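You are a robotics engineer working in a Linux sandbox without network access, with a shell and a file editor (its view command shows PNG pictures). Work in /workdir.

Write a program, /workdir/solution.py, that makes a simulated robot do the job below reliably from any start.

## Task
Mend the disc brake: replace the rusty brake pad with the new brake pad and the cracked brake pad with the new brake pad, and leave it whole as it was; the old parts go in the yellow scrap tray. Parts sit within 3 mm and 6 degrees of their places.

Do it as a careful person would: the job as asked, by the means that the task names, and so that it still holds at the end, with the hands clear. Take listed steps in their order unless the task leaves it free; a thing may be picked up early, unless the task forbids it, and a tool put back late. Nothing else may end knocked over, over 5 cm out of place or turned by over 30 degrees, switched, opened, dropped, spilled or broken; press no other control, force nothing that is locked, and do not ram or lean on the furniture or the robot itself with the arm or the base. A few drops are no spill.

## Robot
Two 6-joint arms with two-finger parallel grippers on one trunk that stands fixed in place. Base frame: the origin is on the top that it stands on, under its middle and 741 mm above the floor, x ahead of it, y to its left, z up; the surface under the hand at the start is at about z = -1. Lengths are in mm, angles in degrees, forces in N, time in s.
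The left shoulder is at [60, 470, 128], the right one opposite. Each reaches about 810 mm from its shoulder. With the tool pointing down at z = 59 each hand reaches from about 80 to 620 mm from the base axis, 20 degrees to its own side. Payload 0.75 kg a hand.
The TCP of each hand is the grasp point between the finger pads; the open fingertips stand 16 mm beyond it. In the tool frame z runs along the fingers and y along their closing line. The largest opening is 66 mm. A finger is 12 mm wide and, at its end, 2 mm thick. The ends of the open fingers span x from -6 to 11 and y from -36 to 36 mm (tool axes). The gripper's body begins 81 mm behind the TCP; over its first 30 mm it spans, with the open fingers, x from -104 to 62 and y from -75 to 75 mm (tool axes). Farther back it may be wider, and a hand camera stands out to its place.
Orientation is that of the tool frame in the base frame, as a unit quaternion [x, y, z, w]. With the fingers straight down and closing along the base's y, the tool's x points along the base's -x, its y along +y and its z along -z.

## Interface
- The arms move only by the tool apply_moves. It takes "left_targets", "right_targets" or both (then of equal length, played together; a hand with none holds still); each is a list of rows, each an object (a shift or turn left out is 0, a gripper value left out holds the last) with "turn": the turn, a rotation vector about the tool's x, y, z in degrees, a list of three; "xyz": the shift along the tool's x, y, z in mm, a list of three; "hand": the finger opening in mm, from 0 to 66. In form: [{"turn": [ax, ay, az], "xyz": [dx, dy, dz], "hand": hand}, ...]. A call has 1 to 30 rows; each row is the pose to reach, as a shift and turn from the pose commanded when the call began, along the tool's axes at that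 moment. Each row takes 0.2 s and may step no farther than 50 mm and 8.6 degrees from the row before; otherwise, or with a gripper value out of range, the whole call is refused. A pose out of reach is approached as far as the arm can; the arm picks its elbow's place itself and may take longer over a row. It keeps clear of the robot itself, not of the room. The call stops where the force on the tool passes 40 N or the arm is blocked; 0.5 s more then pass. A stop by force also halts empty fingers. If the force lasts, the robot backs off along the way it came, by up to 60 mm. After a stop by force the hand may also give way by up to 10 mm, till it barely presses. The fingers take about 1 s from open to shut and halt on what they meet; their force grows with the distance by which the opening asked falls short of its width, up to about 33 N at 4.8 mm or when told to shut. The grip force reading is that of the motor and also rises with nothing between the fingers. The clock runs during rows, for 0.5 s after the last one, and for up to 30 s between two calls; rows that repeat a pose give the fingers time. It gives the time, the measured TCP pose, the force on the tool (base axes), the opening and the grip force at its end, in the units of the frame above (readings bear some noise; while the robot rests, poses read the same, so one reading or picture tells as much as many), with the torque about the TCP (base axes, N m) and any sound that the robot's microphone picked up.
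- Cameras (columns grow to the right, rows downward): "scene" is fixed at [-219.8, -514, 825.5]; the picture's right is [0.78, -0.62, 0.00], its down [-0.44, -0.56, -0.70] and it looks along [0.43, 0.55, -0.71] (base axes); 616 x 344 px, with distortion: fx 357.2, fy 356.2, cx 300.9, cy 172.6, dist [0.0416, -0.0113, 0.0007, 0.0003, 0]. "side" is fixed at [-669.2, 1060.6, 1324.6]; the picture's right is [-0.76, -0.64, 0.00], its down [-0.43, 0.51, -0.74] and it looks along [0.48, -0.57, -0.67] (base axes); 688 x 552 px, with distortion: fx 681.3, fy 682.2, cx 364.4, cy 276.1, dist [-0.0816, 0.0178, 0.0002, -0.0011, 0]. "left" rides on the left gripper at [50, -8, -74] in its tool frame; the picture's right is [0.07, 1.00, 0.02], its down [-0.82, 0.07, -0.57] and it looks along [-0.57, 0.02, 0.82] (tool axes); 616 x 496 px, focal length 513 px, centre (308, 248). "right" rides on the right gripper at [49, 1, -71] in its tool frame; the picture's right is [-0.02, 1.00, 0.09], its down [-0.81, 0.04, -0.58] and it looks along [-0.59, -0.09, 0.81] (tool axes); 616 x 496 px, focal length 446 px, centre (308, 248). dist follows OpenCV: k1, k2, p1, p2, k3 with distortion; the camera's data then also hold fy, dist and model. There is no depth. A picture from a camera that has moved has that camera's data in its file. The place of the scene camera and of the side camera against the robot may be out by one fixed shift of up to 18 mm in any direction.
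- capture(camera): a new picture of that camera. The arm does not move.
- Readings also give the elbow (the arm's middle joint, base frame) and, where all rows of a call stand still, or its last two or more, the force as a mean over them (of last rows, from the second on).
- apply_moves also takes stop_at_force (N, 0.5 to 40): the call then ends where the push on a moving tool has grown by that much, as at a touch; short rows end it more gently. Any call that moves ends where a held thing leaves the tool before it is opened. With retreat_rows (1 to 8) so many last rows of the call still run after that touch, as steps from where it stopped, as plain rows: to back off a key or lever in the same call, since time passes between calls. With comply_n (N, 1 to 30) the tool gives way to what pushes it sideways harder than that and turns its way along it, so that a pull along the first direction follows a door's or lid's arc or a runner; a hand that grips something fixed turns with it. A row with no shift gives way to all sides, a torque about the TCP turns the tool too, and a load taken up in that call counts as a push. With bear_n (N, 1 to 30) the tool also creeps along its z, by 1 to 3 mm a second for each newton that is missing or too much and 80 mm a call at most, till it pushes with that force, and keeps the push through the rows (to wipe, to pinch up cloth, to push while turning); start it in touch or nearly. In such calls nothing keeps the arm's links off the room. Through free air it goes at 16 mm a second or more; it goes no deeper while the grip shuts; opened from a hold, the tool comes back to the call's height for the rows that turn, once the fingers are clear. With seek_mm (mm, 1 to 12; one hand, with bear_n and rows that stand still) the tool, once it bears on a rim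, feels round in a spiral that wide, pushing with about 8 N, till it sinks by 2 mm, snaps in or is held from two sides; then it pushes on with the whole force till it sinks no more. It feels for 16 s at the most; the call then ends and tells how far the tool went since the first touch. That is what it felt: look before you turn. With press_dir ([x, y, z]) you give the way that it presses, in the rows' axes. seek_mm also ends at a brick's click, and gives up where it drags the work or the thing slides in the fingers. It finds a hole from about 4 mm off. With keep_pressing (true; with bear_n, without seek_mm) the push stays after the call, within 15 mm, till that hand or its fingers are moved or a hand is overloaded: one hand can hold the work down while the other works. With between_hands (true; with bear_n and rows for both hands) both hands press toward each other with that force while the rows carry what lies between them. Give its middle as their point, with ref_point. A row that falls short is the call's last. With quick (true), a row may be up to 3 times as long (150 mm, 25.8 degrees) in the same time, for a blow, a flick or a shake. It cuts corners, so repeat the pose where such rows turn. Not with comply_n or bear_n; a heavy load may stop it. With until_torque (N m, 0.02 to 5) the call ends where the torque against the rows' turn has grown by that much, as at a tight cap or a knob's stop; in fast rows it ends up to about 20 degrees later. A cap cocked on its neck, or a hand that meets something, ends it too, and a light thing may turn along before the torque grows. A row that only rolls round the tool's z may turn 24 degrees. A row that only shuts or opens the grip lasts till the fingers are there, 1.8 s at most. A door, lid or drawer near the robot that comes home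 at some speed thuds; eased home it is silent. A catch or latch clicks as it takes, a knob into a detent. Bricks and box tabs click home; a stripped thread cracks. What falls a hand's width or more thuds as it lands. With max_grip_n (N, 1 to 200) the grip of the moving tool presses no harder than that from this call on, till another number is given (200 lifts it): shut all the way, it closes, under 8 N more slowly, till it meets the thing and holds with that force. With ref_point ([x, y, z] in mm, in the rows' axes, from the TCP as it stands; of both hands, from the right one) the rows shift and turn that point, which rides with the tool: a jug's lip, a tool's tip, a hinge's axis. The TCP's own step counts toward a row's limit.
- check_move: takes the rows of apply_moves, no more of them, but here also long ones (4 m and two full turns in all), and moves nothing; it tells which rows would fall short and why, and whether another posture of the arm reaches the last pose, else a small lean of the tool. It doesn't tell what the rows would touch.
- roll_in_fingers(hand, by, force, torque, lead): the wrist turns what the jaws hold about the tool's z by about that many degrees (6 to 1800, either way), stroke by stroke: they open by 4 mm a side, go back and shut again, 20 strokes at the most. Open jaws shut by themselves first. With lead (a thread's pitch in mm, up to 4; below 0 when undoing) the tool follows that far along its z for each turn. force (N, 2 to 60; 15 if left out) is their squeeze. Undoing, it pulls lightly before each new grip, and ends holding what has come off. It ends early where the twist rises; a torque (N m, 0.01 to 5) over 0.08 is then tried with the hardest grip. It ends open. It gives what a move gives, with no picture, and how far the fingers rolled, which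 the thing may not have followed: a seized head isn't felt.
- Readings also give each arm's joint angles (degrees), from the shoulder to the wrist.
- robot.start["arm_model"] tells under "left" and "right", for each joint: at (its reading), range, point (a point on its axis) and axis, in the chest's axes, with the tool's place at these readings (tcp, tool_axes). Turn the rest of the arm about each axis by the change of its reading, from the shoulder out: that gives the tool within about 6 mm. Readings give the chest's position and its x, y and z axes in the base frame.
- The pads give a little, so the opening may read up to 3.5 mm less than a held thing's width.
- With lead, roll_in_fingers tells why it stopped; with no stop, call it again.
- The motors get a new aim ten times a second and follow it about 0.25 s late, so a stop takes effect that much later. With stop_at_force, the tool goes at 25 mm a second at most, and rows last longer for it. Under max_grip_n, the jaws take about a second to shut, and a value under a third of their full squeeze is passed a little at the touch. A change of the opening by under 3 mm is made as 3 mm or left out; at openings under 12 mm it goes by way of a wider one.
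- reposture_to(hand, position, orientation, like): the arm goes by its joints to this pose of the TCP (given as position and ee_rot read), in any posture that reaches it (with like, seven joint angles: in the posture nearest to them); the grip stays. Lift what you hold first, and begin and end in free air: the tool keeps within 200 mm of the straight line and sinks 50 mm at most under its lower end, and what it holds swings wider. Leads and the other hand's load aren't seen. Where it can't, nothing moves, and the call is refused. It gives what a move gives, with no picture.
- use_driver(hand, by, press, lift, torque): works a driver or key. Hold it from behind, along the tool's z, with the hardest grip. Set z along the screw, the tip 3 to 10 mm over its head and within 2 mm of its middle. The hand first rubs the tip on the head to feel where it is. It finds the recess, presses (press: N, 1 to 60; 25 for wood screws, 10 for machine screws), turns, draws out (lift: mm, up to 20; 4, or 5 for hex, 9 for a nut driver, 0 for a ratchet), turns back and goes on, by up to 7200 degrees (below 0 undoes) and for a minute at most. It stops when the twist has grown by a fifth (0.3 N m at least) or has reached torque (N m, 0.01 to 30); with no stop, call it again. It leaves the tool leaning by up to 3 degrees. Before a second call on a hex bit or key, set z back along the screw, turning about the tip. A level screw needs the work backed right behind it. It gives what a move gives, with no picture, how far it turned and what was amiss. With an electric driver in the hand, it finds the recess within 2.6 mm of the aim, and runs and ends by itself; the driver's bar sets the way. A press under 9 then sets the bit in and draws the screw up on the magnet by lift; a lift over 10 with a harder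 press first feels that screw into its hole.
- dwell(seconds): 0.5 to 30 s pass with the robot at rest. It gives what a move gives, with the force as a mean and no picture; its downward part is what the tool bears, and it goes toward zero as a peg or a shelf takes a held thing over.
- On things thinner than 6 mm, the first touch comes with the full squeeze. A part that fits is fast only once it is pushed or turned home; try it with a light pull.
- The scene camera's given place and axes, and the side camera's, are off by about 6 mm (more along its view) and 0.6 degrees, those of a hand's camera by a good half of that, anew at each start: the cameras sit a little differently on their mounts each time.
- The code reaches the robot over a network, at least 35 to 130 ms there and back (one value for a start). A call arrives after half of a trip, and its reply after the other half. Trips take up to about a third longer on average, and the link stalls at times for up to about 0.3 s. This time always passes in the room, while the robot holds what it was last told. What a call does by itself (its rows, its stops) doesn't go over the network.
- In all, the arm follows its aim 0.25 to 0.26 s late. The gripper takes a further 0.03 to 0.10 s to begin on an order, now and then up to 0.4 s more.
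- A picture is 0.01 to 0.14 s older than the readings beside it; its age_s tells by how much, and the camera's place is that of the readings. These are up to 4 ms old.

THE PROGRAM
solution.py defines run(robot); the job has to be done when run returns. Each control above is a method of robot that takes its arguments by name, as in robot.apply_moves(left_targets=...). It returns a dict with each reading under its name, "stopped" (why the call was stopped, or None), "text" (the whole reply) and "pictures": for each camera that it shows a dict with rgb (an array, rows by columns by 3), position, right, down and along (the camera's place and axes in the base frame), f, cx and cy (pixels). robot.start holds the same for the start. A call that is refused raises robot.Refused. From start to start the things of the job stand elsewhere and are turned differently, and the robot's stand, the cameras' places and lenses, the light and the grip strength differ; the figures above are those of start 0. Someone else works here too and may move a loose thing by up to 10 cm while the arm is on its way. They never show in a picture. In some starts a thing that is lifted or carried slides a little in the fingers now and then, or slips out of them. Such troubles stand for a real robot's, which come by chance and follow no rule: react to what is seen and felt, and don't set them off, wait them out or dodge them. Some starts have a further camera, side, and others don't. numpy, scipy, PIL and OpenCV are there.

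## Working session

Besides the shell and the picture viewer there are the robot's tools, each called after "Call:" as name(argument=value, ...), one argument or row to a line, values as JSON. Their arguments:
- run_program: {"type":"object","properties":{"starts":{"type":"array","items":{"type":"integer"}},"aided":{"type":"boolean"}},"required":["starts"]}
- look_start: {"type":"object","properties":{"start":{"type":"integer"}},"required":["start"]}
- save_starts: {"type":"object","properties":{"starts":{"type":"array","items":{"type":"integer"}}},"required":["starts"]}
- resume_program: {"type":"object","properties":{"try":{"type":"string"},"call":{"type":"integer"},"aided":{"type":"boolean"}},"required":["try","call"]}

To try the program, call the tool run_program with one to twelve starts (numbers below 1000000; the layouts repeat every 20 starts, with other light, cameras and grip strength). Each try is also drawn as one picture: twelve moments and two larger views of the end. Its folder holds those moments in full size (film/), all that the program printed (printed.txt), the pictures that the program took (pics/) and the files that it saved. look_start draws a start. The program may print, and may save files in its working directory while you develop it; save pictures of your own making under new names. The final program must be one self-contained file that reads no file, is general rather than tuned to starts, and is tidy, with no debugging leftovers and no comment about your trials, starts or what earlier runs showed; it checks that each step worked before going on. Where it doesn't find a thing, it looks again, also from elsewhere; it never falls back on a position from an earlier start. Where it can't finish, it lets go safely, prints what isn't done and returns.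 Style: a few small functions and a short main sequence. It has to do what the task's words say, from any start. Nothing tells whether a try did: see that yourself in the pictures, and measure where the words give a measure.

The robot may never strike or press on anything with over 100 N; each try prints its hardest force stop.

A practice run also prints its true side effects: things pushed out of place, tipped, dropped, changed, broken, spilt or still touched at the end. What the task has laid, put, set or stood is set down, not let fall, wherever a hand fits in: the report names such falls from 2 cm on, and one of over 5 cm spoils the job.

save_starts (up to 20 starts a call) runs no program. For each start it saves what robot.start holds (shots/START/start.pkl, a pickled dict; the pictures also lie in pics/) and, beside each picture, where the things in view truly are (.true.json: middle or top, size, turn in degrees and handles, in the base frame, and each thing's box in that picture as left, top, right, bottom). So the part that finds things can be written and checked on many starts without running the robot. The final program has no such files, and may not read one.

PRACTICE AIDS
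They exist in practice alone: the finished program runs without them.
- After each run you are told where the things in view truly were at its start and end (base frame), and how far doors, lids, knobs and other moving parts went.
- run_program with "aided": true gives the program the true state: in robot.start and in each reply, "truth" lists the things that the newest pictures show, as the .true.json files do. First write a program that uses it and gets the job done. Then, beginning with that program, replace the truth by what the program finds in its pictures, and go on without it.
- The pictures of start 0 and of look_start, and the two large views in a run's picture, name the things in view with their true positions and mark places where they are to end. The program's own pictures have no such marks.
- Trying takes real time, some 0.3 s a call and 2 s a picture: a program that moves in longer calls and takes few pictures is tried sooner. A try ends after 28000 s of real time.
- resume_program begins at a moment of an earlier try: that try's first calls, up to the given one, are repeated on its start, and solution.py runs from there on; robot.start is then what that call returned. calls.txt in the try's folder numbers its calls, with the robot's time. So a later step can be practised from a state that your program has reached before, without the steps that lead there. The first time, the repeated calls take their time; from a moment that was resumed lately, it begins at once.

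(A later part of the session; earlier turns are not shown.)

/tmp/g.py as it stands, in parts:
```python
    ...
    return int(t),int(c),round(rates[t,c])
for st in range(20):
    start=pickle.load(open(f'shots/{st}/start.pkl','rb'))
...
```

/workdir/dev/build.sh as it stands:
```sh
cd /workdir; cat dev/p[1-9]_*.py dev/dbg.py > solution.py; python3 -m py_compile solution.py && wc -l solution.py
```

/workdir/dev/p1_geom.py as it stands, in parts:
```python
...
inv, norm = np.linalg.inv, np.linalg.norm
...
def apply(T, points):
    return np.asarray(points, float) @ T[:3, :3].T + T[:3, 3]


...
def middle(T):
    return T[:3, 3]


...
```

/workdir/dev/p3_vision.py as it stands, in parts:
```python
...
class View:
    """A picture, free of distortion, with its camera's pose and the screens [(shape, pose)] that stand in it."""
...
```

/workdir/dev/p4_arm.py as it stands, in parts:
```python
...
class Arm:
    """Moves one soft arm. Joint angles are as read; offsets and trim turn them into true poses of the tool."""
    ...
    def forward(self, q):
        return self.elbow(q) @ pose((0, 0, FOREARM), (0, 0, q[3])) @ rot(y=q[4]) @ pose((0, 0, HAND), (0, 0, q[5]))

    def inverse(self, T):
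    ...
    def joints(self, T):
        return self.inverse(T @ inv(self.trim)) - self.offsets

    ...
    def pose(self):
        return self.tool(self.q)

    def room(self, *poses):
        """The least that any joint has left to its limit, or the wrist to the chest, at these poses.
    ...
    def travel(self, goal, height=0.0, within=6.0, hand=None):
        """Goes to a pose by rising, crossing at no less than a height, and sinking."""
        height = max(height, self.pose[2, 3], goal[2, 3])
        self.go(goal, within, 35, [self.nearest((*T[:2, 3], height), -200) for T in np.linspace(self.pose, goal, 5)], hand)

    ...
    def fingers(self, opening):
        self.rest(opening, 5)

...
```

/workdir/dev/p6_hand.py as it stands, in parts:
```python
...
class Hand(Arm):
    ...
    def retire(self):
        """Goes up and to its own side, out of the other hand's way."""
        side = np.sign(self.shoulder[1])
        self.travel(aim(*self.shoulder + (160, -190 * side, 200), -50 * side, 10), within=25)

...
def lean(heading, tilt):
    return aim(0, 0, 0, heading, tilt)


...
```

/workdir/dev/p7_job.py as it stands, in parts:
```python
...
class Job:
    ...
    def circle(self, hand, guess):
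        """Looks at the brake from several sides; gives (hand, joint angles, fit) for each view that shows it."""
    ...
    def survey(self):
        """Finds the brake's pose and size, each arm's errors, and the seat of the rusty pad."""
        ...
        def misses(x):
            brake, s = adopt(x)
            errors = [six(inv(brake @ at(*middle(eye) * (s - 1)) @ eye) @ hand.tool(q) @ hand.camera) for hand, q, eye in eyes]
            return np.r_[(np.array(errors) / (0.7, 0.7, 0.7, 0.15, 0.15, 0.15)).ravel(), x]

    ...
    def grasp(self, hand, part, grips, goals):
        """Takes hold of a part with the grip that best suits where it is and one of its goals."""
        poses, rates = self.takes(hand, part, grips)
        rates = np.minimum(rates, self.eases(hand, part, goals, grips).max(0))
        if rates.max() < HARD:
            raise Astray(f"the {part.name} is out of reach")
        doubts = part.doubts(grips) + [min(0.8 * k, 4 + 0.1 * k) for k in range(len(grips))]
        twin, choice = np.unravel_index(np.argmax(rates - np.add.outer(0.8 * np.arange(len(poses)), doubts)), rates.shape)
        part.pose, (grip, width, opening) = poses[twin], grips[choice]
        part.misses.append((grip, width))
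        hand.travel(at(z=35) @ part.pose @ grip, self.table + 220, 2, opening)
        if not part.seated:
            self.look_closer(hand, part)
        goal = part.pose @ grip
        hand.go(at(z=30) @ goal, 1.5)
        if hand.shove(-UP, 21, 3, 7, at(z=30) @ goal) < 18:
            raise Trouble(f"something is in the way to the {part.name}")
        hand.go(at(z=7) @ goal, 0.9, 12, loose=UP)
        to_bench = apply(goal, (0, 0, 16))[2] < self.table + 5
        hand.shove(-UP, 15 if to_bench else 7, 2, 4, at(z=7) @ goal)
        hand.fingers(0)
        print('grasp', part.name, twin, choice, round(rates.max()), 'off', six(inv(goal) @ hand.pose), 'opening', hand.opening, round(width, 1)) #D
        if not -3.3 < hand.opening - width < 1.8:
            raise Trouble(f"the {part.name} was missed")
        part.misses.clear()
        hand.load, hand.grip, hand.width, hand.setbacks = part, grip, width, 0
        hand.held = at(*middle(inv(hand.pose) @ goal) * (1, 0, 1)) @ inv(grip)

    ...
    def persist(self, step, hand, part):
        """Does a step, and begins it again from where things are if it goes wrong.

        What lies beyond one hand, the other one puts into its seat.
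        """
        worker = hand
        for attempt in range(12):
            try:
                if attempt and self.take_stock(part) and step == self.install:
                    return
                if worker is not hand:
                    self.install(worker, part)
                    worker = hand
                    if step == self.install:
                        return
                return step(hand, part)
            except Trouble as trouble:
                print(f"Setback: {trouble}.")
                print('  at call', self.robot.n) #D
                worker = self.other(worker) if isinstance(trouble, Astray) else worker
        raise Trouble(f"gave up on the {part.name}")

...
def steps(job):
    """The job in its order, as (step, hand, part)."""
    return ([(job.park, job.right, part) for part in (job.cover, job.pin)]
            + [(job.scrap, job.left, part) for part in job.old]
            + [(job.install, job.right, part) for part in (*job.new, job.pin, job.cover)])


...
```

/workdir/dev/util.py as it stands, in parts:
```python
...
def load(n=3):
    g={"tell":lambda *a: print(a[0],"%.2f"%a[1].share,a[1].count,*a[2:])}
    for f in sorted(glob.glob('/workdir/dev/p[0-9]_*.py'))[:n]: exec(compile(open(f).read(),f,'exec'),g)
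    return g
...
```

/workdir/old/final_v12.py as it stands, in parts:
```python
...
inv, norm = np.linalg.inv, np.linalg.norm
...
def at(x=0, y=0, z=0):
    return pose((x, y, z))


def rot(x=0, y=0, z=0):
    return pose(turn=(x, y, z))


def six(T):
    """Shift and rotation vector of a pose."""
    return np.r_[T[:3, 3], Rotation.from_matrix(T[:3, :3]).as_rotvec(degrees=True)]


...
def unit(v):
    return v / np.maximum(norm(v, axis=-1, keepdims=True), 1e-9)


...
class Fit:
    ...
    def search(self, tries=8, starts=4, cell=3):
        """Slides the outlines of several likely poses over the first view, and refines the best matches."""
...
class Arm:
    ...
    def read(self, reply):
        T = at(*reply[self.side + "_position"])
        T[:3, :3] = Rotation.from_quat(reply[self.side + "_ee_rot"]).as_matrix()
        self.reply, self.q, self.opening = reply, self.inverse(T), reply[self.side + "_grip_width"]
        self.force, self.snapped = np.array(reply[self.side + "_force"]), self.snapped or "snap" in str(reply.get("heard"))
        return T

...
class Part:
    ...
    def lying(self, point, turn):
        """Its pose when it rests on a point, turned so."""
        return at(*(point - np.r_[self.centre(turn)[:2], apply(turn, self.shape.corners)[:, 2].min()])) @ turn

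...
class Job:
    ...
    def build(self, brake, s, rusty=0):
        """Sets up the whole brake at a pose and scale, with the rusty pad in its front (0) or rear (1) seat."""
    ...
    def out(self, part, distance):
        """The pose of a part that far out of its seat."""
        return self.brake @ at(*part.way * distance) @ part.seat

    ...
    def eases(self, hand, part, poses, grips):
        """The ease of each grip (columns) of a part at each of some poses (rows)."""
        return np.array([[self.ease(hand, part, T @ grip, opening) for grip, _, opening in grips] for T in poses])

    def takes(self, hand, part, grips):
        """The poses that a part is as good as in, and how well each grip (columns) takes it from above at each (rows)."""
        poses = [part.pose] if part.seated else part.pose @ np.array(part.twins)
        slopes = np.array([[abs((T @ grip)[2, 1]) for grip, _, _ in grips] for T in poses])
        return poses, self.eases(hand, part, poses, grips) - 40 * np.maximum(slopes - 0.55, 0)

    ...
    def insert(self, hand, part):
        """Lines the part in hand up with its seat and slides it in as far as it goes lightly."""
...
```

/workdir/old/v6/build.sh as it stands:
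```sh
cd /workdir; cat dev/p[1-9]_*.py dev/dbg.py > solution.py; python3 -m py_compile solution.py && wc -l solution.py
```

View /workdir/pics/a.png

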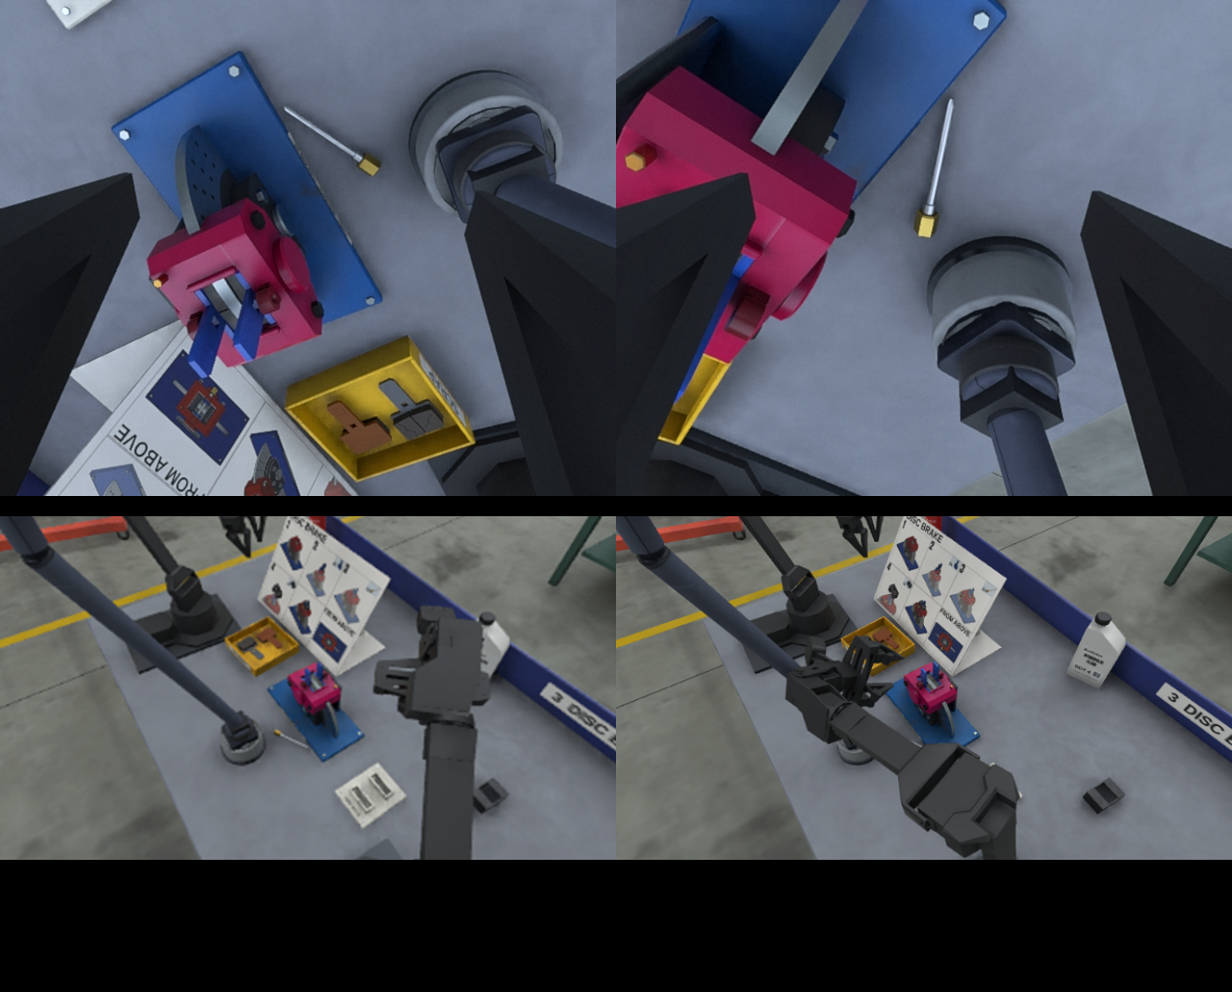

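```bash
cd /workdir && cat > solution.py <<'E'
def run(robot):
    print(robot.start["text"])
    for xyz in ([0,0,-35],[0,0,35],[35,0,0],[-35,0,0],[0,35,0],[0,-35,0]):
        print(xyz, robot.check_move(right_targets=[{"xyz":xyz}])["text"][:300])
E
```

```text
(no output)
```

Call:
resume_program(
  try="049_start154",
  call=495,
)

```text
start 154: the program ran to its end; ended at 724 s after 6 calls; force stops 0; side effects: none; picture: runs/050_start154/film.png
truly, at the start (base frame, mm): new brake pad middle [168.0, -268.0, 44.0], turned -87.0 degrees; new brake pad middle [203.0, -270.0, 44.0], turned -85.0 degrees; pad pin middle [191.0, -6.0, 132.0], turned -87.0 degrees; pad cover middle [201.0, -5.0, 138.0], turned -87.0 degrees; rusty brake pad middle [189.0, -6.0, 129.0], turned -87.0 degrees; cracked brake pad middle [213.0, -4.0, 129.0], turned 93.0 degrees; yellow scrap tray top [189.0, 274.0, -6.0], turned -82.0 degrees; leaflet middle [394.0, 287.0, 124.0], turned -84.0 degrees; scrap tray middle [189.0, 274.0, 7.0], turned -82.0 degrees; brake cleaner can middle [599.0, 632.0, 97.0], turned -48.0 degrees
truly, at the end (base frame, mm): new brake pad middle [213.0, -4.0, 129.0], turned 93.0 degrees; new brake pad middle [189.0, -5.0, 129.0], turned -87.0 degrees; pad pin middle [109.0, -50.0, -4.0], turned 30.0 degrees; pad cover middle [414.0, -403.0, 6.0], turned 179.0 degrees; rusty brake pad middle [225.0, 284.0, 1.0], turned -169.0 degrees; cracked brake pad middle [159.0, 281.0, 1.0], turned 12.0 degrees; yellow scrap tray top [189.0, 274.0, -6.0], turned -82.0 degrees; leaflet middle [394.0, 287.0, 124.0], turned -84.0 degrees; scrap tray middle [189.0, 274.0, 7.0], turned -82.0 degrees
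time_s: 723.9
left_position: [208.8, 291.1, 326.0]
left_ee_rot: [0.37, 0.927, -0.042, 0.044]
left_force: [1.5, -1.9, 2.7]
left_wrist_torque: [-0.06, -0.02, -0.11]
left_grip_width: 65.9
left_grip_force: 0.1
left_joint angles: [48.5, -25.1, 0.0, 95.8, 2.1, 102.7, 5.5]
left_elbow: [11.0, 524.9, 425.1]
right_position: [95.8, -40.1, 202.6]
right_ee_rot: [0.713, -0.555, 0.275, -0.33]
right_force: [0.0, 1.0, 1.5]
right_wrist_torque: [-0.08, -0.01, -0.07]
right_grip_width: 23.9
right_grip_force: 0.0
right_joint angles: [106.2, 12.7, 0.0, 92.6, -51.1, 83.4, 12.3]
right_elbow: [25.0, -351.1, 408.1]
right hand out of reach, approached as far as the arm can: row 12 (row 12: the arm would meet the robot's body; short by 6.0 mm and 6.0 degrees)
right joints allow a turn about the tool's z of: [160.0, 0.0]
chest position: [-0.2, 0.1, 128.0]
chest axes: [[1.0, 0.0, 0.0], [0.0, 1.0, 0.0], [0.0, 0.0, 1.0]]
[0, 0, -35] right hand would fall short: row 1 (row 1: the arm would meet the robot's body; short by 35.0 mm and 0.0 degrees; no clear posture reaches the last pose from here; it does with the tool turned by [-9.0, 9.0, -8.0] degrees about the base axes)
[0, 0, 35] every row is in reach
[35, 0, 0] every row is in reach
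[-35, 0, 0] right hand would fall short: row 1 (row 1: the arm would meet the robot's body; short by 10.0 mm and 0.0 degrees; no clear posture reaches the last pose from here; it does with the tool turned by [4.0, 12.0, 8.0] degrees about the base axes)
[0, 35, 0] right hand would fall short: row 1 (row 1: the arm would meet the robot's body; short by 35.0 mm and 0.0 degrees; no clear posture reaches the last pose from here; it does with the tool turned by [-9.0, 9.0, -8.0] degrees about the base axes)
[0, -35, 0] every row is in reach
```

Call:
resume_program(
  try="049_start154",
  call=500,
)

```text
start 154: the program ran to its end; ended at 731 s after 6 calls; force stops 0; side effects: none; picture: runs/051_start154/film.png
truly, at the start (base frame, mm): new brake pad middle [168.0, -268.0, 44.0], turned -87.0 degrees; new brake pad middle [203.0, -270.0, 44.0], turned -85.0 degrees; pad pin middle [191.0, -6.0, 132.0], turned -87.0 degrees; pad cover middle [201.0, -5.0, 138.0], turned -87.0 degrees; rusty brake pad middle [189.0, -6.0, 129.0], turned -87.0 degrees; cracked brake pad middle [213.0, -4.0, 129.0], turned 93.0 degrees; yellow scrap tray top [189.0, 274.0, -6.0], turned -82.0 degrees; leaflet middle [394.0, 287.0, 124.0], turned -84.0 degrees; scrap tray middle [189.0, 274.0, 7.0], turned -82.0 degrees; brake cleaner can middle [599.0, 632.0, 97.0], turned -48.0 degrees
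truly, at the end (base frame, mm): new brake pad middle [213.0, -4.0, 129.0], turned 93.0 degrees; new brake pad middle [189.0, -5.0, 129.0], turned -87.0 degrees; pad pin middle [109.0, -50.0, -4.0], turned 30.0 degrees; pad cover middle [414.0, -403.0, 6.0], turned 179.0 degrees; rusty brake pad middle [225.0, 284.0, 1.0], turned -169.0 degrees; cracked brake pad middle [159.0, 281.0, 1.0], turned 12.0 degrees; yellow scrap tray top [189.0, 274.0, -6.0], turned -82.0 degrees; leaflet middle [394.0, 287.0, 124.0], turned -84.0 degrees; scrap tray middle [189.0, 274.0, 7.0], turned -82.0 degrees
time_s: 730.3
left_position: [207.9, 286.0, 327.6]
left_ee_rot: [0.376, 0.924, -0.049, 0.044]
left_force: [1.4, -2.1, 3.2]
left_wrist_torque: [0.08, 0.03, 0.0]
left_grip_width: 65.9
left_grip_force: 0.1
left_joint angles: [48.9, -24.7, 0.0, 95.2, 2.8, 102.5, 5.3]
left_elbow: [13.0, 523.9, 425.1]
right_position: [95.9, -40.8, 203.0]
right_ee_rot: [0.71, -0.552, 0.281, -0.333]
right_force: [1.4, -2.7, -0.5]
right_wrist_torque: [0.02, 0.04, 0.01]
right_grip_width: 44.0
right_grip_force: 0.0
right_joint angles: [106.5, 12.8, 0.0, 92.8, -51.9, 83.9, 12.7]
right_elbow: [25.0, -351.1, 407.1]
right hand out of reach, approached as far as the arm can: row 1 (row 1: the arm would meet the robot's body; short by 16.0 mm and 1.0 degrees)
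right joints allow a turn about the tool's z of: [160.0, 0.0]
chest position: [-0.2, 0.1, 128.0]
chest axes: [[1.0, 0.0, 0.0], [0.0, 1.0, 0.0], [0.0, 0.0, 1.0]]
[0, 0, -35] right hand would fall short: row 1 (row 1: the arm would meet the robot's body; short by 35.0 mm and 0.0 degrees; no clear posture reaches the last pose from here; it does with the tool turned by [-9.0, 9.0, -9.0] degrees about the base axes)
[0, 0, 35] every row is in reach
[35, 0, 0] every row is in reach
[-35, 0, 0] right hand would fall short: row 1 (row 1: the arm would meet the robot's body; short by 12.0 mm and 0.0 degrees; no clear posture reaches the last pose from here; it does with the tool turned by [4.0, 12.0, 8.0] degrees about the base axes)
[0, 35, 0] right hand would fall short: row 1 (row 1: the arm would meet the robot's body; short by 35.0 mm and 0.0 degrees; no clear posture reaches the last pose from here; it does with the tool turned by [-9.0, 9.0, -9.0] degrees about the base axes)
[0, -35, 0] every row is in reach
```

```bash
cd /workdir && cp old/final_v12.py solution.py && python3 - <<'E'
t=open('/tmp/g.py').read()
t=t[:t.index('for st in range(20)')]+'''
def make(st):
    start=pickle.load(open(f'shots/{st}/start.pkl','rb'))
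    th=[t for f in sorted(glob.glob(f'shots/{st}/pics/*.true.json')) for t in json.load(open(f))['things']]
    cov=next(t for t in th if t['name']=='pad cover'); s=cov['size'][0]/71
    job=Job(types.SimpleNamespace(start=start))
    job.build(at(*cov['centre'][:2],cov['foot_top_z'][0])@rot(z=cov['yaw']+90),s)
    job.cover.seated=False; job.cover.pose=at(400,-480,0)
    return job,th,s
'''
open('dev/off.py','w').write(t)
E
cat > /tmp/g3.py <<'E'
import sys; sys.path.insert(0,'/workdir/dev')
from off import *
job,th,s=make(14); p=job.pin; p.seated=False
print(six(job.brake))
p.pose=p.lying(np.array([109,-50,job.table]),rot(z=-60)@p.rests[0])
for h in (job.right,job.left):
    poses,r=job.takes(h,p,p.grips); print(r)
    print(job.eases(h,p,[job.out(p,46)],p.grips))
for n in (542,544):
    j=json.load(open(f'runs/049_start154/pics/{n}_right.json')); print({k:j[k] for k in j if k in('position','along','right')})
E
python3 /tmp/g3.py
```

```text
[201.  -5. 123.   0.   0.   3.]
[[ -61.  -46.  -40.  -82.  -79.  -41.  -47.  -63.  -33.  -85.  -85.  -32.  -67.  -58.  -32.   -7.   -4.  -37.]
 [ -41.  -14.  -74.  -11.  -11.  -75.  -27.  -32.  -63.  -36.  -27.  -61.   -6.  -24.  -68.   -7.  -12.  -74.]
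 [-178. -181. -108. -197. -149.  -76. -160. -106.  -85. -227. -212.  -67. -171. -174. -219.  -55.  -46. -250.]
 [ -18.  -24.  -94.  -13.  -14.  -95.  -41.  -46.  -82.  -13.  -14.  -80.  -16. -104.  -85.  -20.  -19.  -92.]
 [-447. -444. -253. -477. -432. -158. -375. -321. -146. -536. -467.  -12. -416. -458. -440. -239. -155. -461.]
 [-239.  -23.  -82.  -16.  -16.  -83.  -41.  -45.  -76. -106.  -34.  -75.  -15. -198.  -77.  -19.  -19.  -82.]
 [-709. -763.  -24. -769. -682.  -25. -698. -602.  -39. -826. -787.  -39. -741. -762. -834. -526.  -19.  -18.]]
[[   5    5    5    5    5  -19    5    5    5    5    5 -133  -46  -40  -49  -43  -55  -46]]
[[ -61.  -46.  -40.  -95.  -96.  -41.  -47.  -63.  -33.  -90.  -93.  -32.  -67.  -58.  -32.  -19.  -19.  -37.]
 [ -41.  -14.  -74.  -14.  -14.  -75.  -27.  -32.  -63.  -14.  -14.  -61.  -13.  -30.  -68.  -25.  -25.  -74.]
 [-178. -181. -108. -204. -159.  -76. -160. -109.  -85. -228. -212.  -67. -171. -177. -219.  -22.  -24. -250.]
 [ -18.  -24.  -94.  -23.  -22.  -95.  -41.  -46.  -82.  -26.  -25.  -80.  -16.  -16.  -85.  -29.  -29.  -92.]
 [-450. -461. -252. -486. -436. -163. -375.  -14. -139.  -15. -467.  -35. -419.  -17. -443.  -22.  -24.  -16.]
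 [-266.  -23.  -82.  -38.  -43.  -83.  -41.  -45.  -76.  -42.  -41.  -75.  -30.  -29.  -77.  -42.  -19.  -82.]
 [-721. -773. -590.  -25.  -19. -356. -704. -611. -324.  -23. -790. -108. -741.  -18. -829.  -34.  -19. -856.]]
[[-20. -21. -14. -19. -19. -14. -21. -21. -15. -17. -18. -16. -20. -20. -65. -21. -21. -62.]]
{'position': [42.7, -175.3, 397.2], 'right': [-0.9103, 0.4121, -0.0412], 'along': [0.2549, 0.4787, -0.8401]}
{'position': [210.0, -169.2, 271.5], 'right': [-0.7457, -0.6639, -0.0555], 'along': [-0.3954, 0.5081, -0.7652]}
```

```bash
cd /workdir && cat > /tmp/g3.py <<'E'
import sys; sys.path.insert(0,'/workdir/dev')
from off import *
from PIL import Image
job,th,s=make(14); p=job.pin; p.seated=False; R=job.right
for o in job.old: o.seated=False
for o in job.new: o.seated=True; o.pose=job.out(o,0)
st=job.robot.start; R.bracket=inv(R.pose)@View(st['pictures']['right']).pose; R.camera=R.bracket
def V(n):
    j=json.load(open(f'runs/049_start154/pics/{n}_right.json')); j['rgb']=np.array(Image.open(f'runs/049_start154/pics/{n}_right.png').convert('RGB')); print(j.keys()); return j
j=V(544); C=np.eye(4); C[:3]=np.array([j[k] for k in('right','down','along','position')]).T
R.q=R.inverse(C@inv(R.bracket)); print(R.q, middle(R.pose))
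def send(path,hand=None):
    for q in path: print(q, middle(R.forward(q)), apply(R.forward(q),(0,0,-200)))
    return False
R.send=send
p.pose=p.lying(np.array([109,-50,job.table]),rot(z=-60)@p.rests[0])
poses,r=job.takes(R,p,p.grips)
for g in (3,4):
    try: R.travel(at(z=35)@poses[1]@p.grips[g][0],job.table+220)
    except Trouble: print()
E
python3 /tmp/g3.py
```

```text
dict_keys(['position', 'right', 'down', 'along', 'f', 'cx', 'cy', 'age_s', 'rgb'])
[ 69.  -1.  96.   5.  83. -67.] [ 169. -127.  206.]
[ 71.  -0.  94.   9.  81. -68.] [ 153. -104.  210.] [ 177. -131.  406.]
[ 73.   1.  94.  13.  77. -68.] [135. -82. 210.] [ 168. -123.  403.]
[ 75.   2.  93.  16.  73. -66.] [117. -60. 210.] [ 157. -113.  398.]
[ 77.   3.  93.  18.  69. -65.] [100. -38. 209.] [ 144. -104.  393.]
[ 76.   1. 101.  22.  59. -69.] [103. -44. 184.] [ 149. -122.  362.]
[ 75.   1. 108.  26.  50. -72.] [103. -44. 156.] [ 149. -133.  329.]
[ 76.   3. 114.  30.  41. -75.] [ 99. -43. 119.] [ 143. -138.  289.]
[ 77.   4. 119.  34.  32. -78.] [ 99. -44.  91.] [ 136. -147.  258.]
[ 78.   6. 123.  39.  23. -82.] [ 99. -45.  62.] [ 127. -154.  227.]
[ 80.   9. 127.  46.  14. -86.] [ 99. -45.  34.] [ 115. -159.  198.]

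[ 70.  -2.  95.   7.  83. -60.] [ 164. -118.  218.] [ 182. -142.  415.]
[ 70.  -0.  94.   9.  81. -52.] [ 155. -107.  210.] [ 180. -133.  407.]
[ 71.   0.  94.  11.  80. -45.] [147. -97. 210.] [ 177. -129.  405.]
[ 72.   1.  94.  13.  78. -37.] [140. -88. 210.] [ 173. -126.  403.]
[ 73.   1.  94.  14.  77. -29.] [132. -78. 210.] [ 169. -122.  402.]
[ 73.   2.  93.  16.  75. -21.] [124. -69. 210.] [ 165. -118.  399.]
[ 74.   2.  93.  17.  73. -13.] [117. -59. 210.] [ 160. -114.  397.]
[75.  3. 93. 19. 71. -5.] [109. -50. 210.] [ 155. -110.  395.]
[76.  3. 95. 20. 69.  3.] [103. -47. 201.] [ 152. -109.  384.]
[75.  1. 98. 21. 65.  9.] [107. -49. 197.] [ 155. -121.  377.]
[ 74.   1. 101.  23.  61.  15.] [107. -49. 185.] [ 156. -126.  363.]
[ 74.   1. 105.  25.  57.  21.] [107. -49. 173.] [ 157. -131.  348.]
[ 74.   1. 108.  27.  53.  28.] [107. -49. 161.] [ 156. -136.  334.]
[ 74.   2. 110.  29.  49.  34.] [107. -48. 142.] [ 156. -137.  314.]
[ 74.   2. 113.  30.  45.  40.] [105. -48. 128.] [ 154. -141.  298.]
[ 75.   3. 115.  32.  41.  46.] [103. -48. 116.] [ 150. -144.  284.]
[ 75.   3. 118.  34.  38.  53.] [103. -48. 103.] [ 147. -148.  271.]
[ 75.   4. 120.  37.  34.  59.] [103. -49.  91.] [ 144. -152.  257.]
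[ 76.   5. 122.  39.  30.  65.] [103. -49.  79.] [ 140. -155.  244.]
[ 76.   6. 124.  41.  26.  72.] [103. -49.  67.] [ 135. -158.  231.]
[ 77.   7. 125.  44.  22.  78.] [103. -50.  55.] [ 130. -161.  219.]
[ 78.   8. 127.  47.  18.  84.] [103. -50.  43.] [ 125. -163.  206.]
[ 79.   9. 128.  50.  14.  90.] [103. -50.  31.] [ 119. -164.  194.]
```

```bash
cd /workdir && head -c 1500 dev/cases.py; echo ------; head -c 2500 dev/fake.py; echo ------; head -c 1200 dev/drops.py; echo -----; head -c 800 dev/x3.py; cat dev/log.sh
```

```text
exec(open('dev/fake.py').read())
import json
cases=[]
for d in sorted(glob.glob('runs/0*_start*')):
    if int(d[5:8])<24 or int(d[5:8])==31: continue
    try: L,F=pickle.load(open(d+'/log.pkl','rb'))
    except: continue
    m=re.search(r'^brake \[(.*?)\] s ([\d.]+)',open(d+'/printed.txt').read(),re.M)
    if not m: continue
    brake,s=unsix(np.array(m.group(1).split(),float)),float(m.group(2));table=brake[2,3]-136*s
    caps=[e for e in L if e['name']=='capture']
    files=dict(zip([e['n'] for e in caps],sorted((f for f in glob.glob(d+'/pics/*.png') if '/000_' not in f),key=lambda f:int(f.split('/')[-1].split('_')[0]))))
    def raw(n):
        p=json.load(open(files[n][:-4]+'.json'));T=at(*p['position']);T[:3,:3]=Rotation.from_matrix(np.c_[p['right'],p['down'],p['along']]).as_matrix();return T,p
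    cams={f['n']:f['cam'] for f in F if f['n']};count={}
    for e in caps:
        side=e['kw']['camera'];n=e['n']
        if side not in('left','right') or n not in files: continue
        T,p=raw(n)
        if T[2,3]<table+340 or T[2,2]>-0.72: continue
        k=min((k for k in cams if side in files[k]),key=lambda k:abs(k-n));cam=T@inv(raw(k)[0])@cams[k]
        for t in e['r'].get('truth') or []:
            if 'brake pad' not in t['name']: continue
            c=np.array(t['centre']);P=apply(inv(cam),c);px=P[:2]/P[2]*p['f']+(308,248)
            if (abs(t['tilt']-90)<10 and np.ptp(t['foot_top_z'])<26) or (t['tilt']<8 and ('new' in t['name'] or c[2]>table+80)) or c[2]>table+16------
import sys,re,time;sys.path.insert(0,'dev')
from util import *
g=load(7);globals().update({k:v for k,v in g.items() if not k.startswith('__')})
class R: start=pickle.load(open('shots/0/start.pkl','rb'))
job=Job(R)
------
import sys,glob,re,itertools
for d in sorted(glob.glob('/workdir/runs/%03d_start%s'%(int(sys.argv[1].split('.')[0]),(sys.argv[1].split('.')+['*'])[1]))):
    print(d[14:]);t=open(d+'/printed.txt').read()
    for m in re.finditer(r'call (\d+) == (.*?)\n(.*?)(?=  !! call \d+ ==|END)',t,re.S):
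        name=m[2].split(' ',1)[1];ev=[]
        for l in m[3].split('\n'):
            if 'Setback' in l: ev.append(l[9:-1].replace('the '+name,'').replace(' was ','').strip())
            elif 'INJECTED' in l: ev.append('INJ'+re.sub(r'[ .]+',' ',l[l.index('['):]))
            elif l.startswith('grasp'): ev.append('g'+l[len(name)+7:].split()[1])
            elif 'Error' in l: ev.append(l)
            elif 'gave up' in l and 'raise' not in l: ev.append('FAILED')
            elif ('force on' in l or 'leant' in l) and '!!' in l: ev.append('FORCE@'+l.split()[2])
        print('  ',m[1],m[2],':','|'.join(k+('*%d'%n if n>1 else '') for k,n in ((k,len(list(g))) for k,g in itertools.groupby(ev))).replace('left the fingers','lost'))
-----
def main(robot):
    job = Job(robot)
    job.survey()
    spots = job.free_spots()
    hand, pin, s = job.right, job.pin, job.scale
    job.pull(hand, job.cover); job.put(hand, job.cover, spots[0])
    job.anchor(hand, hand.look(apply(job.brake, (0, 0, 20)), 190, 45, height=job.table + 230))
    job.grasp(hand, pin)
    way, start = job.brake[:3, 0], hand.pose
    print('lever', hand.wind_up(hand.q, way)[0] * 1300)
    for F in range(16, 38, 2):
        hand.glide(at(*way) @ start, force=way * F)
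        d = middle(hand.pose - start) @ way
        print('SLIP', F, round(d, 1), hand.opening, hand.force)
        if d > 4: break
    hand.rest(); hand.fingers(40); hand.go(at(z=40) @ start, 5)
    goal = job.brake @ at(-51.9 * s, 0, 9.5 * s) @ aim(0, 0, 0, 90, 0) @ at(-3.6, 0, -16 - 4.3 * s)
 # log.sh run[.start] [grep pattern] [from pattern]
cd /workdir; r=${1%%.*}; s=${1#*.}; [ "$s" = "$1" ] && s='*'
for d in runs/$(printf %03d $((10#$r)))_start$s; do echo $d; sed -n "/${3:-.}/,\$p" $d/printed.txt | grep -v -e '^ *[~^]*$' -e '^ *File' -e Traceback -e 'try: main' | grep -E -e "${2:-.}" | sed 's/  */ /g; s/\[ /[/g; s/\. / /g; s/ \]/]/g' | awk '/^ shove/{printf "%s/%s ", $3,$4; s=1; next} {if(s)print ""; s=0; print substr($0,1,220)}'; done
```

Call:
save_starts(
  starts=[154],
)

```text
shots/154: start.pkl, pics/000_scene.true.json, pics/000_right.true.json, pics/000_left.true.json, pics/000_side.true.json
```

```bash
cd /workdir && cat > dev/shim.py <<'E'

# test aid: carries on from a moment of an earlier try
import base64, zlib
def main(robot):
    now = robot.start; robot.start = pickle.loads(zlib.decompress(base64.b85decode(START)))
    job = Job(robot)
    for h in (job.left, job.right): h.command = h.read(now); h.fingers(66); h.retire()
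    job.survey(); S = steps(job)
    for step, hand, part in S[:STEP]:
        part.seated = step == job.install
        part.pose = job.out(part, 0) if part.seated else at(410, -400, job.table)
    S[STEP][2].pose = at(*WHERE); S[STEP][2].seated = False
    for s in S[STEP:STEP + 1]: job.persist(*s)
E
cat > dev/rbuild.sh <<'E'
# rbuild.sh START STEP x,y,z
cd /workdir; bash dev/build.sh; cat dev/shim.py >> solution.py
python3 - <<P >> solution.py
import pickle,zlib,base64
s=pickle.load(open('shots/$1/start.pkl','rb')); s['pictures']={k:(v if k in('left','right') else None) for k,v in s['pictures'].items()}
print('STEP, WHERE = $2, ($3)'); print('START =',base64.b85encode(zlib.compress(pickle.dumps(s))))
P
E
bash dev/rbuild.sh 154 6 110,-30,180; python3 - <<'E'
t=open('/workdir/solution.py').read()
t=t.replace("        part.misses.append((grip, width))\n","        part.misses.append((grip, width)); print('choice',twin,choice,rates[twin,choice],hand.q,hand.joints(part.pose@grip),six(part.pose))\n").replace("for attempt in range(12)","for attempt in range(2)")
open('/workdir/solution.py','w').write(t)
E
```

```text
1372 solution.py
```

Call:
resume_program(
  try="049_start154",
  call=485,
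)

```text
start 154: the program ran to its end; ended at 907 s after 127 calls; force stops 0; side effects: none; picture: runs/053_start154/film.png
truly, at the start (base frame, mm): new brake pad middle [168.0, -268.0, 44.0], turned -87.0 degrees; new brake pad middle [203.0, -270.0, 44.0], turned -85.0 degrees; pad pin middle [191.0, -6.0, 132.0], turned -87.0 degrees; pad cover middle [201.0, -5.0, 138.0], turned -87.0 degrees; rusty brake pad middle [189.0, -6.0, 129.0], turned -87.0 degrees; cracked brake pad middle [213.0, -4.0, 129.0], turned 93.0 degrees; yellow scrap tray top [189.0, 274.0, -6.0], turned -82.0 degrees; leaflet middle [394.0, 287.0, 124.0], turned -84.0 degrees; scrap tray middle [189.0, 274.0, 7.0], turned -82.0 degrees; brake cleaner can middle [599.0, 632.0, 97.0], turned -48.0 degrees
truly, at the end (base frame, mm): new brake pad middle [213.0, -4.0, 129.0], turned 93.0 degrees; new brake pad middle [189.0, -5.0, 129.0], turned -87.0 degrees; pad pin middle [109.0, -50.0, -4.0], turned 30.0 degrees; pad cover middle [414.0, -403.0, 6.0], turned 179.0 degrees; rusty brake pad middle [225.0, 284.0, 1.0], turned -169.0 degrees; cracked brake pad middle [159.0, 281.0, 1.0], turned 12.0 degrees; yellow scrap tray top [189.0, 274.0, -6.0], turned -82.0 degrees; leaflet middle [394.0, 287.0, 124.0], turned -84.0 degrees; scrap tray middle [189.0, 274.0, 7.0], turned -82.0 degrees
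```

```bash
cd /workdir && bash dev/log.sh 53 . '^brake' | cut -c1-200 | head -70
```

```text
runs/053_start154
brake [204.2 -6.4 123.5 0 0 2.1] s 0.9602 table -7.063999163533907
48 recognise [-0.3 2.5 -2.5 4.9 -5.5 0.4] share 0.64 457 fill 0.79 pad pin 40 0 merit 82 [112 -50.8 -3.6] [-0.1 -0.4 0.9]
48 recognise [-9.5 11 -2.8 3.4 -4.9 0.3] share 0.63 457 fill 0.79 pad pin 75 0 merit 82 [111.9 -50.9 -3.4] [-0.1 -0.4 0.9]
48 recognise [-10.9 19.9 -23.2 5.3 21.5 8.3] share 0.74 406 fill 0.70 pad pin 50 22 merit 96 [111.3 -43.3 -22.1] [-0.3 -0.7 0.7]
48 recognise [2.5 8 -13.1 15.5 -31.3 13.2] share 0.66 457 fill 0.80 pad pin 50 22 merit 89 [112.2 -50.5 -4.5] [-0.1 0.1 1]
50 recognise [-12.2 38.1 -6.1 -0 11.7 -8.9] share 0.79 414 fill 0.84 pad pin 40 0 merit 104 [111.9 -47.7 -7.4] [-0.2 -0.6 0.8]
50 confirm [1.6 -3 7.4 -14.2 -8.9 -4.8] share 0.66 914 
50 confirm [1.4 0.2 -2.2 -3.1 -9.6 -5.1] share 0.64 915 
50 confirm [-0.2 0.4 -0.1 0.3 0.2 0.1] share 0.68 449 fill 0.88 106 [111.7 -49.2 -5.5] [-0 -0.5 0.8]
 both 0.64
 sunk 4.5
choice 1 3 -7.542640116993667 [97.8 -1.4 97.5 -4.2 80.5 58.7] [78.9 14.2 126.7 64.7 13.5 -106] [112.1 -60 -10.5 -14.5 11.8 -58.3]
 !! go left [7.1 2.2 8.6] 1.649741277263738
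64 look_closer [4.8 -4.9 -0.1 -1.4 -1.4 -1.4] share 0.66 354 
 close 54.687450402402746 0.8126056508089833 [113.8 -55.8 -0.4]
 !! go left [3.8 0.9 6.5] 1.1015711563160895
0.0/-5.2 3.0/-5.3 3.0/-5.2 
Setback: something is in the way to the pad pin.
 at call 80
91 anchor [0.1 0.6 -0.2 0.2 -0 -0.1] share 0.87 991 
93 anchor [0.7 -1.8 0.4 0 0.3 0.1] share 0.86 843 
93 inspect0 [3.2 -2.1 0.6 -0 -0.1 1.2] share 0.32 618 fill 0.00 pad pin
96 recognise [-0.4 2.8 -4 -7.4 8.3 0.5] share 0.65 457 fill 0.74 pad pin 40 0 merit 80 [110.9 -50.8 -3.1] [-0 -0.7 0.8]
96 recognise [-25.8 37.4 -3.7 -7.6 8.5 0.5] share 0.65 457 fill 0.74 pad pin 75 0 merit 78 [110.9 -50.9 -2.8] [-0 -0.7 0.8]
96 recognise [-23 47.3 -24.7 30.5 -23 -0.2] share 0.77 414 fill 0.77 pad pin 50 22 merit 106 [113.7 -41.7 -22.2] [-0.3 0.1 1]
96 recognise [4.1 10.2 -17.3 7.7 -18.5 15.2] share 0.76 397 fill 0.77 pad pin 50 22 merit 97 [112.2 -48.5 -7.4] [-0 -0.2 1]
98 recognise [-24.8 30.3 -4.6 3.2 -7.1 0.5] share 0.66 457 fill 0.86 pad pin 40 0 merit 94 [112.9 -51.4 -1.5] [-0 -0.4 0.9]
98 confirm [-0 -5.9 9.2 -9.2 -11.1 -6] share 0.66 907 
98 confirm [-1 1.2 -4.5 0.4 -1.4 -0] share 0.65 914 
98 confirm [0.1 -0.1 0 0.2 -0.2 -0] share 0.66 457 fill 0.87 106 [111.9 -50.2 -5.8] [-0 -0.4 0.9]
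 both 0.65
 sunk 5.2
choice 0 15 3.6979693969820246 [11.4 -4.2 77.2 0.4 116.1 -2.9] [70.7 10.4 132.2 63.8 19.6 -111.3] [114.8 -61.1 -9.5 -17.8 12.4 -58.1]
104 look_closer [4.2 -7.4 -0.4 -0.3 -1 -1] share 0.75 449 
 close 95.70134534066901 0.7370622059592263 [116.3 -58.8 -0.7]
0.0/6.5 0.4/13.4 0.5/20.1 
 !! go left [2.1 1.1 2.6] 0.4382124493245598
0.0/-2.6 2.0/-2.7 2.0/-2.5 
grasp pad pin 0 15 4 off [-6.1 -6.1 -8.9 0.5 -0.9 0.6] opening 0.0 5.4
Setback: the pad pin was missed.
 at call 127
 for s in S[STEP:STEP + 1]: job.persist(*s)
 raise Trouble(f"gave up on the {part.name}")
<run_path>.Trouble: gave up on the pad pin
END calls 127 time 907.2 cpu 55
```

```bash
cd /workdir && ls runs/053_start154/film; python3 - <<'E'
from PIL import Image
import glob,pickle,numpy as np
d='runs/053_start154/'
fs=sorted(glob.glob(d+'pics/*_right.png'))[-1:]+sorted(glob.glob(d+'film/*'))[-1:]
a=Image.open(fs[0]); b=Image.open(fs[1]).crop((200,120,420,310)).resize((574,496),Image.BICUBIC)
f=Image.open(d+'film.png'); print(f.size)
W=Image.new('RGB',(1200,496+420)); W.paste(a,(0,0)); W.paste(b,(616,0)); c=f.crop((0,f.size[1]-560,f.size[0],f.size[1])); c.thumbnail((1200,420)); W.paste(c,(0,496)); W.save('pics/a.png')
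L,F=pickle.load(open(d+'log.pkl','rb'))
for e in L[103:127:2]:
    r=e['r']; print(e['n'],r.get('right_position'),r.get('right_force'),r.get('right_wrist_torque'))
E
```

```text
00_0s.png
01_43s.png
02_84s.png
03_119s.png
04_169s.png
05_235s.png
06_290s.png
07_405s.png
08_570s.png
09_697s.png
10_815s.png
11_907s.png
(1280, 1000)
104 None None None
106 [131.9, -93.8, 37.7] [0.6, -3.4, -0.6] [-0.01, -0.05, 0.0]
108 [131.8, -94.4, 24.0] [0.2, 0.7, 1.6] [-0.02, 0.03, 0.04]
110 [135.6, -95.8, 17.2] [-0.9, 1.7, -0.3] [0.08, -0.08, 0.04]
112 [135.8, -94.5, 17.0] [-0.4, -16.9, 17.2] [-0.16, -0.12, -0.12]
114 [135.5, -92.9, 16.7] [1.3, -6.9, 15.7] [0.01, -0.13, -0.04]
116 [135.5, -92.9, 16.8] [3.6, -8.8, 16.3] [-0.08, -0.23, -0.13]
118 [135.6, -92.6, 16.9] [2.0, -11.6, 19.6] [-0.13, -0.19, -0.12]
120 [135.4, -92.9, 16.7] [1.8, -8.2, 18.1] [0.07, -0.31, -0.13]
122 [135.6, -92.7, 16.8] [2.8, -12.8, 21.3] [-0.09, -0.25, -0.12]
124 [135.8, -92.6, 16.9] [1.7, -17.0, 18.4] [-0.14, -0.29, -0.21]
126 [134.9, -92.8, 17.0] [0.3, 0.4, 0.4] [0.01, -0.06, -0.04]
```

View /workdir/pics/a.png

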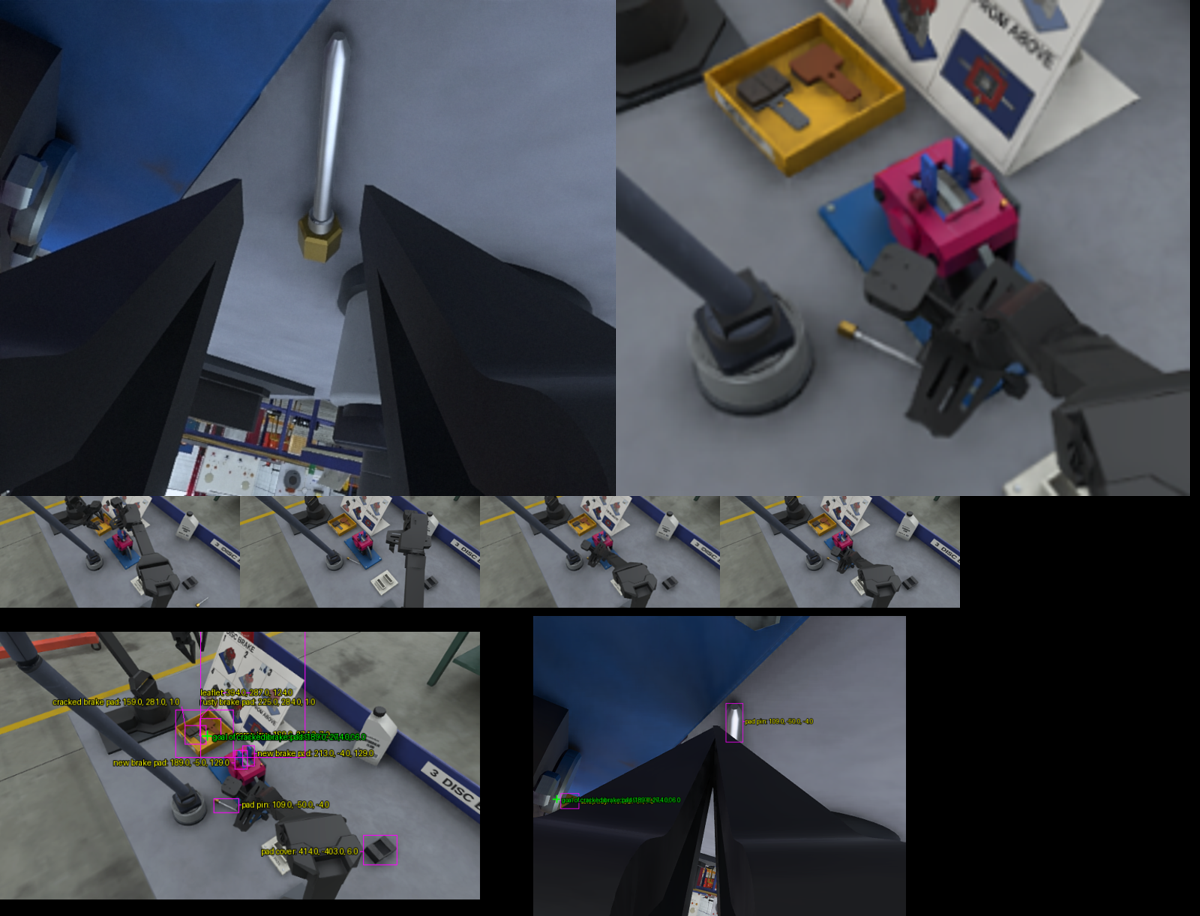

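```bash
cd /workdir && bash dev/build.sh && cat >> solution.py <<'E'
import re
def run(robot):
    robot.start.setdefault("arm_model", {"right": {"point": [0, np.array([60,-470,0])]}})
    a = Arm(robot, "right"); rng = np.random.default_rng(0); out = []
    while len(out) < 400:
        z = rng.uniform(5, 260); T0 = at(rng.uniform(150, 260), rng.uniform(-220, -20), z) @ rot(*rng.normal(size=2) * 18, 0) @ lean(rng.uniform(-90, 230), 0)
        T1 = T0.copy(); T1[:2, 3] = rng.uniform(-80, 20), rng.uniform(-60, 40)
        if a.room(T0) < 3: continue
        rows = [a.forward(q) for q in np.linspace(a.q, a.joints(T0), 6)[1:]] + [T1]
        steps_ = [six(inv(a.command) @ T).tolist() for T in rows]
        r = robot.check_move(right_targets=[{"xyz": s[:3], "turn": s[3:]} for s in steps_])
        out.append((T0, T1, r["text"]))
    print({k: v for k, v in r.items() if k != 'pictures'})
    pickle.dump(out, open("probe.pkl", "wb"))
E
```

```text
1372 solution.py
```

Call:
resume_program(
  try="049_start154",
  call=485,
)

```text
start 154: the program ran to its end; ended at 703 s after 400 calls; force stops 0; side effects: none; picture: runs/054_start154/film.png
truly, at the start (base frame, mm): new brake pad middle [168.0, -268.0, 44.0], turned -87.0 degrees; new brake pad middle [203.0, -270.0, 44.0], turned -85.0 degrees; pad pin middle [191.0, -6.0, 132.0], turned -87.0 degrees; pad cover middle [201.0, -5.0, 138.0], turned -87.0 degrees; rusty brake pad middle [189.0, -6.0, 129.0], turned -87.0 degrees; cracked brake pad middle [213.0, -4.0, 129.0], turned 93.0 degrees; yellow scrap tray top [189.0, 274.0, -6.0], turned -82.0 degrees; leaflet middle [394.0, 287.0, 124.0], turned -84.0 degrees; scrap tray middle [189.0, 274.0, 7.0], turned -82.0 degrees; brake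 cleaner can middle [599.0, 632.0, 97.0], turned -48.0 degrees
truly, at the end (base frame, mm): new brake pad middle [213.0, -4.0, 129.0], turned 93.0 degrees; new brake pad middle [189.0, -5.0, 129.0], turned -87.0 degrees; pad pin middle [109.0, -50.0, -4.0], turned 30.0 degrees; pad cover middle [414.0, -403.0, 6.0], turned 179.0 degrees; rusty brake pad middle [225.0, 284.0, 1.0], turned -169.0 degrees; cracked brake pad middle [159.0, 281.0, 1.0], turned 12.0 degrees; yellow scrap tray top [189.0, 274.0, -6.0], turned -82.0 degrees; leaflet middle [394.0, 287.0, 124.0], turned -84.0 degrees; scrap tray middle [189.0, 274.0, 7.0], turned -82.0 degrees
{'stopped': None, 'text': "right hand would fall short: row 6 (row 6: the arm would meet the robot's body; short by 38.0 mm and 0.0 degrees; no clear posture reaches the last pose from here)", 'right hand would fall short': "row 6 (row 6: the arm would meet the robot's body; short by 38.0 mm and 0.0 degrees; no clear posture reaches the last pose from here)"}
```

```bash
cd /workdir && cp old/final_v12.py solution.py && cat > /tmp/p.py <<'E'
import sys,re; sys.path.insert(0,'/workdir/dev')
from off import *
import matplotlib; matplotlib.use('Agg'); import matplotlib.pyplot as plt
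job,th,s=make(14); R=job.right
D=pickle.load(open('runs/054_start154/probe.pkl','rb')); B=[]; other=0
for T0,T1,t in D:
    m=re.search(r"short: row 6 \(row 6: the arm would meet the robot's body; short by ([\d.]+) mm",t)
    if not m: other+=1; continue
    T=at(*unit(middle(T0-T1))*float(m[1]))@T1; B.append(T)
print(len(B),other); pickle.dump(B,open('/tmp/B.pkl','wb'))
fig,ax=plt.subplots(2,3,figsize=(14,9))
for k,d in enumerate((0,100,200)):
    P=np.array([apply(T,(0,0,-d)) for T in B]); ax[0,k].scatter(P[:,0],P[:,1],c=P[:,2],s=10); ax[0,k].set_aspect(1); ax[0,k].set_title(d)
    ax[1,k].scatter(norm(P[:,:2],axis=1),P[:,2],c=P[:,0],s=10)
plt.savefig('pics/a.png',dpi=80)
E
python3 /tmp/p.py
```

```text
Traceback (most recent call last):
  File "/tmp/p.py", line 3, in <module>
    import matplotlib; matplotlib.use('Agg'); import matplotlib.pyplot as plt
    ^^^^^^^^^^^^^^^^^
ModuleNotFoundError: No module named 'matplotlib'
```

```bash
cd /workdir && cat > /tmp/p.py <<'E'
import sys,re; sys.path.insert(0,'/workdir/dev')
from off import *
job,th,s=make(14); R=job.right
D=pickle.load(open('runs/054_start154/probe.pkl','rb')); B=[]; other=0
for T0,T1,t in D:
    m=re.search(r"short: row 6 \(row 6: the arm would meet the robot's body; short by ([\d.]+) mm",t)
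    if not m: other+=1; continue
    T=at(*unit(middle(T0-T1))*float(m[1]))@T1; B.append(T)
print(len(B),other); pickle.dump(B,open('/tmp/B.pkl','wb'))
im=np.full((900,1350,3),255,np.uint8)
def col(v,a,b): return [int(c) for c in cv2.applyColorMap(np.uint8([[np.interp(v,(a,b),(0,255))]]),cv2.COLORMAP_JET)[0,0]]
for k,d in enumerate((0,100,200)):
    P=np.array([apply(T,(0,0,-d)) for T in B]); o=450*k
    for g in range(-200,201,50):
        cv2.line(im,(o+200+g,0),(o+200+g,390),(200,200,200) if g else (0,0,0)); cv2.line(im,(o,150-g),(o+400,150-g),(200,200,200) if g else (0,0,0))
    for g in range(0,451,50):
        cv2.line(im,(o+g*2,420),(o+g*2,880),(200,200,200)) if g<220 else 0; cv2.line(im,(o,880-g),(o+400,880-g),(200,200,200))
    for p in P:
        cv2.circle(im,(int(o+200+p[0]),int(150-p[1])),3,col(p[2],d,d+260),-1)
        cv2.circle(im,(int(o+2*norm(p[:2])),int(880-p[2])),3,col(p[0],-50,150),-1)
cv2.imwrite('pics/a.png',im)
E
python3 /tmp/p.py
```

```text
346 54
```

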